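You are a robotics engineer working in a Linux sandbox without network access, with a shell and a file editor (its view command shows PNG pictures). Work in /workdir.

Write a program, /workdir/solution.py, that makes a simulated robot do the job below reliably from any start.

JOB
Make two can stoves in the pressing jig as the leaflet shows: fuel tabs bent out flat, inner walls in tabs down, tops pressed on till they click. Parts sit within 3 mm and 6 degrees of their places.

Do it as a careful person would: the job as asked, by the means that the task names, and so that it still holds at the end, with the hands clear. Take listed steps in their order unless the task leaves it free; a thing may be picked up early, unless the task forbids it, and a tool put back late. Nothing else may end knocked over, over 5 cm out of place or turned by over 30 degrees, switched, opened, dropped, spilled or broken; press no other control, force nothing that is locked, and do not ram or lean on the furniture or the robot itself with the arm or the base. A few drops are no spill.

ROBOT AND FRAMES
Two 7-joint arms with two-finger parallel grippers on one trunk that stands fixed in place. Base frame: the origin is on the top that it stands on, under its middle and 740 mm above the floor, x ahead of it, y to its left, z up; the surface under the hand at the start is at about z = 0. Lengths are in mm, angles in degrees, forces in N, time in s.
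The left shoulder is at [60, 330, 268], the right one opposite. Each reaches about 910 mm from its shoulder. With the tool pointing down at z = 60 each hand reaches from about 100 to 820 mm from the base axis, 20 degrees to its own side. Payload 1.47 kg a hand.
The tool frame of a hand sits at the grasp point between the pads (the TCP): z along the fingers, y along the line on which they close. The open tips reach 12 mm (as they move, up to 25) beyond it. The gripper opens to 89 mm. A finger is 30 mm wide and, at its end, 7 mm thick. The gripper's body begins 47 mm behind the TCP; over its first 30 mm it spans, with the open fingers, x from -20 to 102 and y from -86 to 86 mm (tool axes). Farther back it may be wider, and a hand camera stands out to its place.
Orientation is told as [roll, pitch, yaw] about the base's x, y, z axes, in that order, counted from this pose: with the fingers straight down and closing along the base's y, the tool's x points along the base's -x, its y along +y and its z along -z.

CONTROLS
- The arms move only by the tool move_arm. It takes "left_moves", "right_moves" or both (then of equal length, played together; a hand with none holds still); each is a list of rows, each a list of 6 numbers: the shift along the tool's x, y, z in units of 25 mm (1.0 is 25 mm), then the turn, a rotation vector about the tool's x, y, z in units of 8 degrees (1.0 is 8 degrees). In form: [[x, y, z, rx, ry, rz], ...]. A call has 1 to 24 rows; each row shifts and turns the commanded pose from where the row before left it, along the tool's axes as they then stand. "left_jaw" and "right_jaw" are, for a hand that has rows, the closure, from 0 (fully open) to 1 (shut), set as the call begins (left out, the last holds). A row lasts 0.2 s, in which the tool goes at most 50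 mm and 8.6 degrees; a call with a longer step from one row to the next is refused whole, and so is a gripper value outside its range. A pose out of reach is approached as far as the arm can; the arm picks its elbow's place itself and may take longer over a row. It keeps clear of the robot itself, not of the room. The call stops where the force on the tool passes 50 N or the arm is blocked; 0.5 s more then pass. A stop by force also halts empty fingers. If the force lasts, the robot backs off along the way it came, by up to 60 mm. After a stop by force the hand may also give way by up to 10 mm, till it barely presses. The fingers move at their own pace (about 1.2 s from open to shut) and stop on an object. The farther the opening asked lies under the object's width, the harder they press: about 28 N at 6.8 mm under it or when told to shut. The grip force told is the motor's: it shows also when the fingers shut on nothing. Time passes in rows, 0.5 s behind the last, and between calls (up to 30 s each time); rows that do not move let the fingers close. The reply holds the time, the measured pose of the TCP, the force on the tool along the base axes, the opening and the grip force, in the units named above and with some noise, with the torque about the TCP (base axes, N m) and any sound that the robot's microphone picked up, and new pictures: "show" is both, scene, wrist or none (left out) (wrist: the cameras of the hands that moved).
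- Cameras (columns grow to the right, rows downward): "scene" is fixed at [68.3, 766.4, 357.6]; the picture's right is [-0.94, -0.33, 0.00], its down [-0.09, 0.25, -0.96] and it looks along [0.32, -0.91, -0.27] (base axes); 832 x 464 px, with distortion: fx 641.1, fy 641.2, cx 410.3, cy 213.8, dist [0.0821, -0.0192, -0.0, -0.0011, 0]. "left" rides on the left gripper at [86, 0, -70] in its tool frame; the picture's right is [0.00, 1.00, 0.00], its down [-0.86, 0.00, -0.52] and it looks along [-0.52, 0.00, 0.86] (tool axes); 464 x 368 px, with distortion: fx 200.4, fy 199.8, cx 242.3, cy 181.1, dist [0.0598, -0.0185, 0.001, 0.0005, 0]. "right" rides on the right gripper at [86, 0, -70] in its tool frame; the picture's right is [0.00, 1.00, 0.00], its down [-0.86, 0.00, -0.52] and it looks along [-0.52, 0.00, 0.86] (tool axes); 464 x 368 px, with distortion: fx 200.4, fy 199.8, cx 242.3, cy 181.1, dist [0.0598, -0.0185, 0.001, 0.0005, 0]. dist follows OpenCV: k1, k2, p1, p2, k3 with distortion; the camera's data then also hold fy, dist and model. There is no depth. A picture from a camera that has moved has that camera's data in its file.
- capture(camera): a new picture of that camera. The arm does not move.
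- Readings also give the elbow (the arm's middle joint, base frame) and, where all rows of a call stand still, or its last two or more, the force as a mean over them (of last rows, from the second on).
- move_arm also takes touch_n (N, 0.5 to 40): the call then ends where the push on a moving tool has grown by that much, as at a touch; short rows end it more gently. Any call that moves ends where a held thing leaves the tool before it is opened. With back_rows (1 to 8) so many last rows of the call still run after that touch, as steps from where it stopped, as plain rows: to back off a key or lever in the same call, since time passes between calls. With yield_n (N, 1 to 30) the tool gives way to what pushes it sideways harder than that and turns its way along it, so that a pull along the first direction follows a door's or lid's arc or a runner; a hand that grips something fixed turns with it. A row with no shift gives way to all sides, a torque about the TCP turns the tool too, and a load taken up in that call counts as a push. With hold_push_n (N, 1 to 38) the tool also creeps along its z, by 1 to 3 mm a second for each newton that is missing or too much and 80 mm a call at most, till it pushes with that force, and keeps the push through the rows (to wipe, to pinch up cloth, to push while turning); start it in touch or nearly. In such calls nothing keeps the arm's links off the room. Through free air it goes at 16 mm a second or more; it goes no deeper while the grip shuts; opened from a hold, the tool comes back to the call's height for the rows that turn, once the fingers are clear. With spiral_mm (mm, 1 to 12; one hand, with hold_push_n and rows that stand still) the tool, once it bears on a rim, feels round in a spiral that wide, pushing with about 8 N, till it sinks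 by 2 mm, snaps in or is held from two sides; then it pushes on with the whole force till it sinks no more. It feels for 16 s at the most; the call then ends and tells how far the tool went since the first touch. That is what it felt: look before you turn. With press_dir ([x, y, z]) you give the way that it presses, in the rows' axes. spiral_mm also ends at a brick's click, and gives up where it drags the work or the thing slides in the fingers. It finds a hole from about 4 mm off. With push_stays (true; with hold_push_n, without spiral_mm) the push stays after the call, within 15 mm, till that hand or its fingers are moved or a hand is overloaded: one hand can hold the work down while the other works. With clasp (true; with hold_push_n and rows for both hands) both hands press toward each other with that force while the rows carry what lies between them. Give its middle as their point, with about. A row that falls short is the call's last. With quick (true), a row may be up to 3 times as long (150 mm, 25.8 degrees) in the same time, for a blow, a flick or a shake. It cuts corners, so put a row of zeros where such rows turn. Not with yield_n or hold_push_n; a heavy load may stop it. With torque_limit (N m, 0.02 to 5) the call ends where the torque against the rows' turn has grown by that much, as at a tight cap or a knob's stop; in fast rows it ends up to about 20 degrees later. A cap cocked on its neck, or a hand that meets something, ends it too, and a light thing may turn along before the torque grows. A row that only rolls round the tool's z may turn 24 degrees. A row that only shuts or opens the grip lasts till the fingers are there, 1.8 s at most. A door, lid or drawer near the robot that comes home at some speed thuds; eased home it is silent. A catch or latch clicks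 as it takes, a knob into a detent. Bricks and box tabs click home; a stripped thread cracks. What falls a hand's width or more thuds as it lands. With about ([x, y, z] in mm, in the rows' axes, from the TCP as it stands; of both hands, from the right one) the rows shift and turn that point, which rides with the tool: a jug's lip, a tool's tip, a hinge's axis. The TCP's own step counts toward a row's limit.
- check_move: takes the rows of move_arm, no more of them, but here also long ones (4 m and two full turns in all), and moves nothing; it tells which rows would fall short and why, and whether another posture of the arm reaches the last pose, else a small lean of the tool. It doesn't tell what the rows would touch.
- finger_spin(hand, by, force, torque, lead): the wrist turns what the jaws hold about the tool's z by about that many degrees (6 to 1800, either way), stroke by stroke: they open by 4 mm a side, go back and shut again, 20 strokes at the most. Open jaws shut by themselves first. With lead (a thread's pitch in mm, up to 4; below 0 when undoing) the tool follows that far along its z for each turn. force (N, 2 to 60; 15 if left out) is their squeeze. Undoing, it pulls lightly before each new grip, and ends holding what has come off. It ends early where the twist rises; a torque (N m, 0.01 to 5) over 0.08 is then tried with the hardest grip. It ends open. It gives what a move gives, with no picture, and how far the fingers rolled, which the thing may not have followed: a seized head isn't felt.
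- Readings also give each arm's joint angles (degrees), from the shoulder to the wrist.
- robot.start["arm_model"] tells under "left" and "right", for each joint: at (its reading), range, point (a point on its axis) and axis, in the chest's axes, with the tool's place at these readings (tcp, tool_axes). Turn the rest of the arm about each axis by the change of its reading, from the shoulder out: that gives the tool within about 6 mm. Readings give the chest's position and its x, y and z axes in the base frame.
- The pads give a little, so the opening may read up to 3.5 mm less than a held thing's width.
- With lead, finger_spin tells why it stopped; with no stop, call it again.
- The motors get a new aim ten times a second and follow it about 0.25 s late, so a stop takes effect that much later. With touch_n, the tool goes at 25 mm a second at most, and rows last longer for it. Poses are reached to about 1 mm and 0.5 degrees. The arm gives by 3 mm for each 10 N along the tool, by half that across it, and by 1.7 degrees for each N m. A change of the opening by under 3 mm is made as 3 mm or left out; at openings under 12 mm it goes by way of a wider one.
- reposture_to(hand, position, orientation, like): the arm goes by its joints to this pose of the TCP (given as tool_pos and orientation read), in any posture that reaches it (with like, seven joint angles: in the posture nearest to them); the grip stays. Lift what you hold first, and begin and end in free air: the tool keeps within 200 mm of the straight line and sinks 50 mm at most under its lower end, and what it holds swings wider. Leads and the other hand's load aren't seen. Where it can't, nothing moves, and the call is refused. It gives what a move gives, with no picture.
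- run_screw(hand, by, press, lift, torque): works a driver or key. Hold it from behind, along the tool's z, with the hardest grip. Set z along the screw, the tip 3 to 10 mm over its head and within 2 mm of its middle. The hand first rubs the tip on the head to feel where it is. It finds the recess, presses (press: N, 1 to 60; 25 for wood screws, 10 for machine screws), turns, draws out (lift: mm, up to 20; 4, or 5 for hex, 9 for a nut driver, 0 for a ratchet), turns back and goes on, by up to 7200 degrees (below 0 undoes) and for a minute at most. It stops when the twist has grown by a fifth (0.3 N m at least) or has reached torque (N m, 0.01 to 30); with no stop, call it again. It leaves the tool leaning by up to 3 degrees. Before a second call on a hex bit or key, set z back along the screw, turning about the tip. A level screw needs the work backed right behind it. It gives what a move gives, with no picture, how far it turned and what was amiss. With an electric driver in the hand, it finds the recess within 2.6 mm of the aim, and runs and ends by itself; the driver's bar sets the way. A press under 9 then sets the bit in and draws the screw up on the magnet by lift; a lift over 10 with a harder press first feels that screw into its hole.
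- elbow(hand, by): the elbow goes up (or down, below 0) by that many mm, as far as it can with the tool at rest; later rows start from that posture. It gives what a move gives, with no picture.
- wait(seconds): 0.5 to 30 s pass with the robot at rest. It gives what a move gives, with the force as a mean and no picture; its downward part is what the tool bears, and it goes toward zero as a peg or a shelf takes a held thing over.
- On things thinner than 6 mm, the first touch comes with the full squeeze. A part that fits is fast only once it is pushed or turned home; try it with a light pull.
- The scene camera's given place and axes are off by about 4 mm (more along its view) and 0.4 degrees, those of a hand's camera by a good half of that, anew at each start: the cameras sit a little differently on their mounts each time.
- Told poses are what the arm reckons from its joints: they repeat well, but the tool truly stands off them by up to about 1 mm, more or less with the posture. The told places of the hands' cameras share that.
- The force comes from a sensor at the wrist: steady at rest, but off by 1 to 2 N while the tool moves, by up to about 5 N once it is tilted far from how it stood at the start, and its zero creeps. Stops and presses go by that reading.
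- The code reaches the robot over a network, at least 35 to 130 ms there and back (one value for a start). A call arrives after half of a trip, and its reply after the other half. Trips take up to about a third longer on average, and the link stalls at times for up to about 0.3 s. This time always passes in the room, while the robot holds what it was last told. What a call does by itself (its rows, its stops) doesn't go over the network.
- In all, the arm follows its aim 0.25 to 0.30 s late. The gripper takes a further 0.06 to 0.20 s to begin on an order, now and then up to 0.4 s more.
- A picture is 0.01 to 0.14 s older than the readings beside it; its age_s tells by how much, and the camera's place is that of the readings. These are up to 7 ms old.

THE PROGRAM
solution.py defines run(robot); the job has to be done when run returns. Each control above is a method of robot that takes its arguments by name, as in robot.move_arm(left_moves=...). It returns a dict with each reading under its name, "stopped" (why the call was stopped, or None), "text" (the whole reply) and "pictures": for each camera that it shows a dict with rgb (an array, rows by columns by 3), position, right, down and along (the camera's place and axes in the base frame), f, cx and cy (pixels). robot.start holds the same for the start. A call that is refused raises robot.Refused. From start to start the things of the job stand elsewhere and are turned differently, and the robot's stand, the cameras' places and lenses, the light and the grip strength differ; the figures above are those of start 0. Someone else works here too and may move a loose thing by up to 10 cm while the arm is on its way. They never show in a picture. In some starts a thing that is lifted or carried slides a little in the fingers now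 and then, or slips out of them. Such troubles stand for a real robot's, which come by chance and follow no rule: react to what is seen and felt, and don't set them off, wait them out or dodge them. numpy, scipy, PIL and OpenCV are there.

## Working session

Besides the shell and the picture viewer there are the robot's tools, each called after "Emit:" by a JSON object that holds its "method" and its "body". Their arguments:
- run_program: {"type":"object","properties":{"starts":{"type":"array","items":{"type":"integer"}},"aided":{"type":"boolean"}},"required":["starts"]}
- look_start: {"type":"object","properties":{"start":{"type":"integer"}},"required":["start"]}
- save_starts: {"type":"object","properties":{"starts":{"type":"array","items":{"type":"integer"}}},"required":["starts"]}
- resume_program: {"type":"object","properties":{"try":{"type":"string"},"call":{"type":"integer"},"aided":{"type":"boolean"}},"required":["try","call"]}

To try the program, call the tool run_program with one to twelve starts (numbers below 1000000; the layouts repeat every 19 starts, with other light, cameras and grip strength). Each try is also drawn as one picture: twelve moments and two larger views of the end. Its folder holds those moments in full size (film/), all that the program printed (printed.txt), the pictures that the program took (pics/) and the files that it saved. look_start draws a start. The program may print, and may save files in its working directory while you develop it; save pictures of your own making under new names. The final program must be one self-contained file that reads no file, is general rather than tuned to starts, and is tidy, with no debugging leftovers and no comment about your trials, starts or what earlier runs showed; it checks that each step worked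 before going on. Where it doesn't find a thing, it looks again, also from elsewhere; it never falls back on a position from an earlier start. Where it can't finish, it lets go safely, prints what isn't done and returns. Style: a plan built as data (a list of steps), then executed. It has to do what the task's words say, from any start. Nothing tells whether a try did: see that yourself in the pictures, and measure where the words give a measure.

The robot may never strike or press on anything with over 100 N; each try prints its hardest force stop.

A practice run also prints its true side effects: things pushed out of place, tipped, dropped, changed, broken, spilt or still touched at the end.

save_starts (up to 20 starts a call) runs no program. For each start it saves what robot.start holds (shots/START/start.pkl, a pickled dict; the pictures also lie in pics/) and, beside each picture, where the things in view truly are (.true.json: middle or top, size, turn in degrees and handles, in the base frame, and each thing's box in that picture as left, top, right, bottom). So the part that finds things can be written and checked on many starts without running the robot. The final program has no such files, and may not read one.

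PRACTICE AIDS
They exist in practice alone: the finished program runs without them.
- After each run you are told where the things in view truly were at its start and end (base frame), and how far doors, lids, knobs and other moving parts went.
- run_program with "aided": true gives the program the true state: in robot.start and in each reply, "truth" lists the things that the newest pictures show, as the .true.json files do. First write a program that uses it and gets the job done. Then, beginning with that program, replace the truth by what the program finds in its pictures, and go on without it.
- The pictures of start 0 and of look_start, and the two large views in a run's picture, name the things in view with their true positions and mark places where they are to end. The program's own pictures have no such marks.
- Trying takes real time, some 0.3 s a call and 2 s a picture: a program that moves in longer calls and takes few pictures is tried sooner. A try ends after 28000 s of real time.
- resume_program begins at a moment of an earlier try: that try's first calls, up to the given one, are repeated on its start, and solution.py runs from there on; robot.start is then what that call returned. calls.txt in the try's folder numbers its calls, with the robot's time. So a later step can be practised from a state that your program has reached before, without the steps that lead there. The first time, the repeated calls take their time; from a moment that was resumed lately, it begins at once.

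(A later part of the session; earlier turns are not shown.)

```bash
cd /workdir && sed -n 1,520p solution.py
```

```text
"""Makes two can stoves in the pressing jig.

The hand cameras find the jig and the parts by fitting their outlines. Each inner wall is turned
over by passing it from hand to hand, and its tabs are bent on an edge of the jig.
Lengths are in mm, angles in degrees and forces in N.
"""
from contextlib import suppress
from copy import copy
from dataclasses import dataclass, replace
from functools import cached_property

import cv2
import numpy as np
from scipy.ndimage import gaussian_filter
from scipy.spatial.transform import Rotation

EX, EY, UP = np.eye(3)
COLOURS = ("green", "yellow")

# The board and what is fixed on it, about the middle of the jig, x away from the robot.
BOARD_Z, BOARD_HALF = 9.0, (150.0, 370.0)
JIG_Z, JIG_HALF = 39.0, (55.0, 125.0)
WELL_Z, WELL_Y = 29.0, 65.0
LABEL_X, LABEL_HALF = -44.0, (7.0, 22.0)
POST_Z, POST_X, POST_Y, POST_RADIUS = 29.0, -70.0, 190.0, 18.0
RAIL_Z, RAIL_X = 29.0, 142.0
LEAFLET_X, LEAFLET_Z, LEAFLET_SLOPE = 167.0, 270.0, 0.47

# Furniture stands at both ends of the table: how far sideways the hands go, park and look for parts.
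TABLE_HALF, PARKING_Y, SEARCH_Y = 600.0, 500.0, 520.0

# The robot's own posts, as (x, y, radius, height).
COLUMNS = ((60.0, 330.0, 68.0, 340.0), (60.0, -330.0, 68.0, 340.0), (0.0, 0.0, 45.0, 900.0))
FOREARM_ROOM = 120.0

# A hand camera's place, and its right, down and viewing directions as columns, in the tool's axes.
CAMERA_IN_TOOL = np.array([86.0, 0.0, -70.0])
CAMERA_AXES = np.array([[0.0, -0.856, -0.517], [1.0, 0.0, 0.0], [0.0, -0.517, 0.856]])
FULL_OPENING, SQUEEZE = 89.0, 15.0
CRUISE_Z, CLUTTER_Z, VIEWING_Z = 100.0, 60.0, 52.0

APPROACH = 50.0
ATTEMPTS = 6
MOST_CREEP = 36.0

# In a stove: the heights of the parts' middles, and those below which the parts are hidden.
SEAT_Z = {"bottom": 42.5, "wall": 48.0, "top": 57.0}
HIDDEN_Z = {"bottom": 42.0, "wall": 58.0, "top": 60.0}
DOME_HEIGHT, LID_DEPTH = 9.3, 4.4

# How deep the fingers hold a wall to bend a tab, and how far it leans away from the jig meanwhile.
BENDING_DEPTH, OPENING_LEAN, FLATTENING_LEAN = 22.5, 28.0, -3.0

SURVEY_PLACES = (((280, 380), (400, 270), (260, 150), (400, 20)), ((380, 380), (290, 270), (400, 150), (280, 20)))
LEAST_MATCH, LEAST_OUTLINE = 100.0, 0.42
LEAST_IN_STOVE = {"bottom": 0.42, "wall": 0.38, "top": 0.5}
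MOST_OFF_AIM = 25.0
MAP_CELL = 4
TINTS = {"green": np.array([-0.45, 0.25]), "yellow": np.array([0.12, 0.7]),
         "metal": np.array([-0.22, -0.2]), "orange": np.array([0.14, 0.16])}


class Trouble(Exception):
    """A step did not work out."""


class NoWay(Trouble):
    """An arm cannot get to a pose."""


class Bump(Trouble):
    """A hand met something that was not known to be there."""


def unit(v):
    return v / np.maximum(np.linalg.norm(v, axis=-1, keepdims=True), 1e-9)


def ramp(x, low, high):
    return np.clip((x - low) / (high - low), 0, 1)


def heading(degrees):
    a = np.radians(degrees)
    return np.stack([np.cos(a), np.sin(a), np.zeros_like(a)], -1)


def angle_between(a, b):
    return float(np.degrees(np.arccos(np.clip(unit(a) @ unit(b), -1, 1))))


def level(p, z=0.0):
    return np.array([p[0], p[1], z], float)


def turn(axis, degrees):
    return Rotation.from_rotvec(unit(np.asarray(axis, float)) * np.radians(degrees)[..., None]).as_matrix()


def swing(a, b):
    """The smallest turn that takes the direction a to the direction b."""
    return turn(np.cross(a, b) + 1e-9 * np.roll(a, 1), angle_between(a, b))


def frame(z, x):
    """Axes with the given z, and x as near to the given one as can be."""
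    z = unit(np.asarray(z, float))
    x = unit(x - z * np.sum(x * z, -1, keepdims=True))
    return np.stack([x, np.cross(z, x), z], -1)


def grid(*ranges):
    """All combinations of the given values, as one flat array for each."""
    return [values.ravel() for values in np.meshgrid(*ranges, indexing="ij")]


def tool_axes(yaw, pitch=0.0, roll=0.0):
    angles = np.stack(np.broadcast_arrays(roll, pitch, yaw), -1)
    return Rotation.from_euler("xyz", angles, degrees=True).as_matrix() * [-1, 1, -1]


def tool_angles(axes):
    return Rotation.from_matrix(axes * [-1, 1, -1]).as_euler("xyz", degrees=True)


def reach_of_tips(opening):
    """How far the finger tips stand out beyond the TCP."""
    return float(np.interp(opening, [0, 15, 30, 43, 57, 70, 89], [24.5, 25.1, 24.9, 23.7, 21.6, 18.9, 12.1]))


def hand_points(opening):
    """Points on the outside of the fingers, the gripper and its camera, in the tool's axes."""
    tip, half = reach_of_tips(opening), opening / 2
    points = [(x, side * (half + out), tip - back)
              for back in (0, 7, 14, 22, 30, 38) for out in (0, 8 + 0.22 * back)
              for x in (-15, -7.5, 0, 7.5, 15) for side in (-1, 1)]
    points += [(x, side * y, z) for y, z in ((half + 30, tip - 50), (half + 42, -47), (86, -77))
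               for x in (-20, 20) for side in (-1, 1)]
    points += [(x, y, z) for x in (-42, 42) for y in (-42, 42) for z in (-77, -150, -260)]
    points += [(x, y, z) for x in (70, 106) for y in (-22, 22) for z in (-50, -95)]
    return np.array(points, float)


def finger_pieces(opening):
    """Convex pieces that hold the fingers and their links, in the tool's axes."""
    tip, half = reach_of_tips(opening), opening / 2
    pad = [(x, half + out, tip - back) for x in (-16, 16) for out, back in ((-1, -1), (8, -1), (-1, 44), (17, 44))]
    link = [(x, y, z) for x in (-18, 18)
            for y, z in ((half, tip - 40), (half + 30, tip - 42), (half + 48, -40), (5, -47))]
    return [np.array(piece) * [1, side, 1] for piece in (pad, link) for side in (-1, 1)]


def box_distance(p, low, high):
    d = np.maximum(np.asarray(low) - p, p - np.asarray(high))
    return np.linalg.norm(np.maximum(d, 0), axis=-1) + np.minimum(d.max(-1), 0)


def cylinder_distance(p, foot, axis, radius, height):
    along = (p - foot) @ axis
    side = np.linalg.norm(p - foot - along[..., None] * axis, axis=-1) - radius
    end = np.maximum(-along, along - height)
    return np.hypot(np.maximum(side, 0), np.maximum(end, 0)) + np.minimum(np.maximum(side, end), 0)


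def give_way(force):
    """The level shift that takes a sideways force off the tool."""
    return unit(level(force)) * np.clip((np.linalg.norm(force[:2]) - 0.5) * 0.4, 0, 1.2)


class Chain:
    """An arm's kinematics, for many postures at once."""

    def __init__(self, model, chest, side):
        self.side, self.chest = side, np.array(chest, float)
        self.at, self.range = np.array(model["at"]), np.array(model["range"])
        self.points, self.axes = np.array(model["point"]), unit(np.array(model["axis"]))
        self.tcp, self.tool = np.array(model["tcp"]), np.array(model["tool_axes"]).T

    def forward(self, q):
        R, t = np.tile(np.eye(3), (len(q), 1, 1)), np.tile(self.chest, (len(q), 1))
        axes, points = [], []
        for i, (axis, point) in enumerate(zip(self.axes, self.points)):
            axes.append(R @ axis)
            points.append(R @ point + t)
            R = R @ Rotation.from_rotvec(np.radians(q[:, i] - self.at[i])[:, None] * axis).as_matrix()
            t = points[-1] - R @ point
        return R @ self.tcp + t, R @ self.tool, np.stack(axes, 1), np.stack(points, 1)

    def solve(self, p, R):
        """Elbow-up postures for tool poses, and how many degrees each keeps from the joints' ends."""
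        p, R = np.reshape(p, (-1, 3)), np.reshape(R, (-1, 3, 3))
        wrist = p - 150 * R[:, :, 2] - self.points[0]
        q = np.tile([0.0, 0, 0, 120, 0, 70, 0], (len(p), 1))
        q[:, 0] = -self.side * np.degrees(np.arctan2(wrist[:, 1], wrist[:, 0]))
        for i in range(36):
            P, Q, axes, points = self.forward(q)
            if i in (0, 4):
                twist = np.swapaxes(Q, 1, 2) @ R
                spin = np.degrees(np.arctan2(twist[:, 1, 0] - twist[:, 0, 1], twist[:, 0, 0] + twist[:, 1, 1]))
                q[:, 6] += spin * np.sign(self.axes[6] @ self.tool[:, 2])
                continue
            error = np.hstack([(p - P) / 300, Rotation.from_matrix(R @ np.swapaxes(Q, 1, 2)).as_rotvec()])
            J = np.concatenate([np.cross(axes, P[:, None] - points) / 300, axes], 2)
            J[:, 2] = 0
            step = (J @ np.linalg.solve(np.swapaxes(J, 1, 2) @ J + 1e-4 * np.eye(6), error[..., None]))[..., 0]
            q += np.degrees(step * np.minimum(1, 0.4 / (np.abs(step).max(1, keepdims=True) + 1e-9)))
        q = (q + 180) % 360 - 180
        margin = np.minimum(q - self.range[:, 0], self.range[:, 1] - q).min(1)
        forearm = points[:, 3, None, :2] + np.linspace(0, 1, 8)[:, None] * (points[:, 5] - points[:, 3])[:, None, :2]
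        margin = np.minimum(margin, (np.linalg.norm(forearm, axis=-1).min(1) - FOREARM_ROOM) / 2)
        return q, np.where(np.linalg.norm(error, axis=1) < 0.01, margin, -180.0)


@dataclass
class Viewpoints:
    p: np.ndarray
    R: np.ndarray
    q: np.ndarray
    toward: np.ndarray
    worth: np.ndarray


class Arm:
    """One arm with its gripper and camera. It keeps track of the pose it was last told."""

    def __init__(self, cell, name):
        self.cell, self.name, self.side = cell, name, 1 if name == "left" else -1
        start = cell.robot.start
        self.chain = Chain(start["arm_model"][name], start["chest position"], self.side)
        self.aim = self.pose()
        self.mount_error = np.zeros(6)
        self.wood_tint = np.zeros(2)
        self.force_zero = np.zeros(3)
        self.held, self.span = None, 0.0

    def reading(self, key):
        return np.array(self.cell.readings[f"{self.name}_{key}"], float)

    def pose(self):
        roll, pitch, yaw = self.reading("orientation")
        return self.reading("tool_pos"), tool_axes(yaw, pitch, roll)

    def opening(self):
        return float(self.reading("width"))

    def rows_to(self, p, R, step):
        p0, R0 = self.aim
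        twist = Rotation.from_matrix(R0.T @ R).as_rotvec()
        n = int(np.ceil(max(np.linalg.norm(p - p0) / step, np.degrees(np.linalg.norm(twist)) / 7, 1)))
        rows = []
        for i in range(n):
            now = R0 @ Rotation.from_rotvec(twist * i / n).as_matrix()
            rows.append(np.r_[now.T @ (p - p0) / 25, np.degrees(twist) / 8] / n)
        return [row.tolist() for row in rows]

    def move(self, p, R=None, step=35.0, rest=0, touch=None):
        """Goes in a straight line, by step mm a row. Tells whether it got there unstopped."""
        R = self.aim[1] if R is None else R
        rows = self.rows_to(p, R, step) + [[0.0] * 6] * rest
        options = {"touch_n": touch} if touch else {}
        self.aim = np.array(p, float), R
        while rows:
            count = 24 if len(rows) >= 24 + rest else max(len(rows) - rest, 0) if len(rows) > 24 else 24
            reply = self.cell.call("move_arm", **{f"{self.name}_moves": rows[:count]}, **options)
            rows = rows[count:]
            if reply["stopped"]:
                self.aim = self.pose()
                return False
        at, axes = self.pose()
        give = 3 + np.linalg.norm(self.force()) / 1.5
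        if np.linalg.norm(at - p) > give or np.degrees(Rotation.from_matrix(axes.T @ R).magnitude()) > 3:
            self.aim = at, axes
            return False
        return True

    def settle(self, p, R=None, touch=None):
        """Goes to a pose in free air and takes out what error is left."""
        R = self.aim[1] if R is None else R
        if not self.move(p, R, 15.0, 2, touch) and touch:
            return False
        for _ in range(2):
            if np.linalg.norm(self.pose()[0] - p) > 0.45:
                self.aim = self.pose()[0], self.aim[1]
                self.move(p, R, 15.0, 2)
        return np.linalg.norm(self.pose()[0] - p) < 2

    def force(self):
        key = "mean force" if f"{self.name}_mean force" in self.cell.readings else "contact_force"
        return self.reading(key) - self.force_zero

    def tare(self):
        if f"{self.name}_mean force" not in self.cell.readings:
            self.move(self.aim[0], rest=2)
        self.force_zero = self.force_zero + self.force()

    def nudge(self, shift):
        """A small step. Gives the place reached and the force on the tool there."""
        self.move(self.aim[0] + shift, step=2.0, rest=2)
        return self.pose()[0], self.force()

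    def set_jaws(self, opening):
        closure = float(np.clip(1 - opening / FULL_OPENING, 0, 1))
        self.cell.call("move_arm", **{f"{self.name}_moves": [[0.0] * 6], f"{self.name}_jaw": closure})
        return self.opening()

    def joint_way(self, q):
        """How far the joints have to turn to these postures."""
        return np.abs(q - self.reading("joint angles")).max(-1)

    def outline(self, opening):
        """Points on the hand and on what it holds, in the tool's axes."""
        points = hand_points(opening)
        if self.held is None:
            return points
        middle, axes = self.held.in_tool
        return np.vstack([points, middle + self.held.shape.rings(12).reshape(-1, 3) @ axes.T])

    def pose_for(self, middle, axes):
        """The tool pose that gives the held part this pose."""
        R = axes @ self.held.in_tool[1].T
        return middle - R @ self.held.in_tool[0], R

    def take_hold(self, part, span):
        """Shuts the fingers on a part where it is span wide."""
        opening = self.set_jaws(span - SQUEEZE)
        if abs(opening - span) > 3.5:
            self.set_jaws(span + 14)
            raise Trouble(f"the fingers shut to {opening:.0f} mm, not on the {part}")
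        for other in self.cell.parts.values():
            other.fresh = False
        self.held, self.span = part, span
        self.note_hold(part.middle, part.axes)

    def note_hold(self, middle, axes):
        """Notes how the part sits in the fingers, which centre it and square it up."""
        p, R = self.pose()
        axes = R.T @ axes
        square = axes[:, 2] * ([1, 0, 1] if self.span == self.held.shape.width else EY)
        self.held.in_tool = (middle - p) @ R * [1, 0, 1], swing(axes[:, 2], square) @ axes
        self.follow_hold()

    def let_go(self):
        self.held = None
        self.set_jaws(self.span + 14)

    def hold_depth(self):
        """How far the finger tips reach down a part that is held along its axis."""
        return self.held.shape.height / 2 + reach_of_tips(self.span) - self.held.in_tool[0][2]

    def follow_hold(self):
        """Moves the held part along with the tool, and notices when it is gone."""
        part, (p, R) = self.held, self.pose()
        part.middle, part.axes = p + R @ part.in_tool[0], R @ part.in_tool[1]
        if self.opening() < self.span - 6:
            self.held, self.aim = None, (p, R)
            part.lost = self.cell.parts_in_doubt = True
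            raise Trouble(f"the {part} slipped out of the fingers")

    def feel_down(self, lowest, force, step=0.8):
        """Lowers the tool to a height, giving way sideways. Tells whether this force stopped it earlier."""
        for _ in range(int((self.pose()[0][2] - lowest + force) / step) + 8):
            felt = self.force()
            if felt[2] >= force or self.pose()[0][2] <= lowest:
                break
            self.nudge(give_way(felt) - step * UP)
        return self.force()[2] >= force

    def raised(self, p, R, z=CRUISE_Z):
        """The places over these poses at which the hand keeps above a height."""
        lowest = p[..., 2] + (R[..., 2, :] @ self.outline(self.opening()).T).min(-1)
        return p + np.maximum(z - lowest, 0)[..., None] * UP

    def ease(self, *poses):
        """How well the arm takes these lists of poses one after the other, and the first postures."""
        solved = [self.chain.solve(p, R) for p, R in poses]
        margin = np.min([m for _, m in solved], 0)
        for (a, _), (b, _) in zip(solved, solved[1:]):
            margin[np.abs(a - b).max(1) > 100] = -180
        return margin, solved[0][0]

    def travel(self, p, R, depth=0):
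        """Goes by the joints to a pose in free air, by way of higher poses where that is safer."""
        q, margin = self.chain.solve(p, R)
        if margin[0] < 0:
            raise NoWay(f"the {self.name} arm cannot reach a pose")
        share = np.linspace(0, 1, 21)[:, None]
        way, axes = self.chain.forward(self.reading("joint angles") * (1 - share) + q * share)[:2]
        outline = self.outline(self.opening())
        room = self.cell.room(self, way, axes, outline)
        if depth < 2 and room[2:-2].min() < min(25, room[0] - 4, room[-1] - 4):
            middle = (way[0] + p) / 2
            vias = np.array([middle + [out, 0, up] for up in (40, 90, 150) for out in (0, 50, 110)])
            via_axes = np.tile(axes[10], (len(vias), 1, 1))
            worth = np.minimum(self.cell.room(self, vias, via_axes, outline), 70)
            worth[self.chain.solve(vias, via_axes)[1] < 3] = -np.inf
            if worth.max() > room[2:-2].min():
                self.travel(vias[np.argmax(worth)], axes[10], depth + 1)
                return self.travel(p, R, depth + 1)
        reply = self.cell.call("reposture_to", hand=self.name, position=np.asarray(p, float).tolist(),
                               orientation=tool_angles(R).tolist(), like=q[0].tolist())
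        self.aim = np.array(p, float), R
        if reply["stopped"] or np.linalg.norm(self.pose()[0] - p) > 5:
            self.aim = self.pose()
            raise Bump(f"the {self.name} arm was stopped on its way")

    def rise(self):
        above = self.raised(*self.aim)
        if above[2] > self.aim[0][2] + 3:
            self.move(above)

    def go(self, p, R):
        """Goes up, across and down to a pose in free air, feeling its way where loose things may stand."""
        self.cell.make_way(self)
        self.rise()
        self.travel(self.raised(p, R), R)
        safe = self.raised(p, R, CLUTTER_Z)
        if safe[2] > p[2] + 15:
            self.move(safe, R)
        if not self.move(p, R, rest=2, touch=8 if safe[2] > p[2] else None):
            raise (Bump if self.cell.readings["stopped"] else NoWay)(f"the {self.name} arm fell short of a pose")

    def parking(self):
        jig = self.cell.jig
        return np.array([450, jig.middle[1] + self.side * PARKING_Y if jig else self.side * 400, 330])

    def parked(self):
        return bool(np.linalg.norm(self.aim[0] - self.parking()) < 20)

    def park(self):
        if not self.parked():
            self.rise()
            self.travel(self.parking(), tool_axes(self.side * 90))

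    def viewpoints(self, target, distance, asides=(-0.75, -0.4, 0, 0.4, 0.75)):
        """Tool poses that show a point aslant, out of the hand's own shadow, with the hand above loose parts."""
        yaw, pitch, aside, far = grid(np.arange(0, 360, 20), (5, 20, 40), asides, distance + np.array([0, 20, 40]))
        R = tool_axes(yaw, pitch)
        ray = unit(np.stack([aside, np.full_like(aside, -0.25), np.ones_like(aside)], -1)) @ CAMERA_AXES.T
        toward = -(R @ ray[..., None])[..., 0]
        p = target + far[:, None] * toward - R @ CAMERA_IN_TOOL
        margin, q = self.ease((self.raised(p, R), R), (p, R))
        sight = target + np.linspace(50, distance, 5)[:, None] * toward[:, None]
        usable = (margin > 6) & (self.cell.room(self, p, R, self.outline(FULL_OPENING)) > 14)
        usable &= self.cell.distance(sight, self).min(1) > 5
        light = np.linalg.norm((p - 100 * R[:, :, 2] - target)[:, :2], axis=1)
        slant = np.degrees(np.arccos(toward[:, 2]))
        worth = np.minimum(light, 140) / 4 - np.abs(slant - 36) - (far - distance) / 4 + np.minimum(margin, 25) / 5
        worth -= 3 * (self.raised(p, R, VIEWING_Z) - p)[:, 2]
        return Viewpoints(p[usable], R[usable], q[usable], toward[usable], worth[usable])

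    def look_at(self, target, count=3, distance=135, all_round=False):
        """Takes pictures of a point from well different sides; all round, with the hand turned too."""
        self.cell.make_way(self)
        if self.opening() < FULL_OPENING - 5:
            self.rise()
            self.set_jaws(FULL_OPENING)
        options = self.viewpoints(target, distance, (0,)) if all_round else self.viewpoints(target, distance)
        apart, views = np.full(len(options.p), 55.0), []
        for _ in range(count + 5):
            if len(views) == count or not np.isfinite(options.worth).any():
                break
            best = int(np.argmax(options.worth + apart - self.joint_way(options.q) / (200 if all_round else 25)))
            try:
                self.go(options.p[best], options.R[best])
            except (NoWay, Bump):
                options.worth[np.abs(options.q - options.q[best]).max(1) < 25] = -np.inf
                continue
            views.append(self.picture())
            sides = options.R[:, :, 1] if all_round else options.toward
            angles = np.degrees(np.arccos(np.clip(sides @ sides[best], -1, 1)))
            apart = np.minimum(apart, angles * (0.6 if all_round else 1))
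        return views

    def picture(self):
        reply = self.cell.call("capture", camera=self.name)
        return View(reply["pictures"][self.name], self, self.pose(), self.opening())


class View:
    """A hand camera's picture. Colours are told by their tint: log(R/G) and log(G/B), less the wood's."""

    def __init__(self, picture, arm, tool_pose, opening):
        self.arm = arm
        self.place = np.array(picture["position"], float)
        self.axes = np.array([picture["right"], picture["down"], picture["along"]], float).T
        self.focal = np.array([picture["f"], picture["fy"]])
        self.centre = np.array([picture["cx"], picture["cy"]])
        self.lens = picture["dist"]
        self.rgb = cv2.GaussianBlur(picture["rgb"].astype(np.float32), (0, 0), 0.7) + 6
        logs = np.log(cv2.GaussianBlur(self.rgb, (0, 0), 0.7))
        self.tint = logs[..., :2] - logs[..., 1:]
        self.clear = np.zeros(self.rgb.shape[:2], np.uint8)
        self.clear[3:-40, 3:-3] = 1
        for finger in finger_pieces(opening):
            self.cover(tool_pose[0] + finger @ tool_pose[1].T)

    def eye(self, mount_error=None):
        error = self.arm.mount_error if mount_error is None else mount_error
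        return self.place + self.axes @ error[:3], self.axes @ Rotation.from_rotvec(np.radians(error[3:])).as_matrix()

    def project(self, points, mount_error=None):
        place, axes = self.eye(mount_error)
        local = (points - place) @ axes
        x, y = np.moveaxis(np.clip(local[..., :2] / np.maximum(local[..., 2:], 1), -1.7, 1.7), -1, 0)
        k1, k2, p1, p2, k3 = self.lens
        r2 = np.minimum(x * x + y * y, 2.6)
        bend = 1 + r2 * (k1 + r2 * (k2 + r2 * k3))
        return self.centre + self.focal * np.stack([x * bend + 2 * p1 * x * y + p2 * (r2 + 2 * x * x),
                                                    y * bend + 2 * p2 * x * y + p1 * (r2 + 2 * y * y)], -1)

    def cover(self, points):
        """Marks what a convex thing hides."""
        hull = cv2.convexHull(self.project(points.reshape(-1, 3)).round().astype(np.int32))
        cv2.fillConvexPoly(self.clear, hull, 0)
        cv2.polylines(self.clear, [hull], True, 0, 5)

    def without(self, parts):
        """This view with what the parts hide left out."""
        view = copy(self)
        view.clear = self.clear.copy()
```

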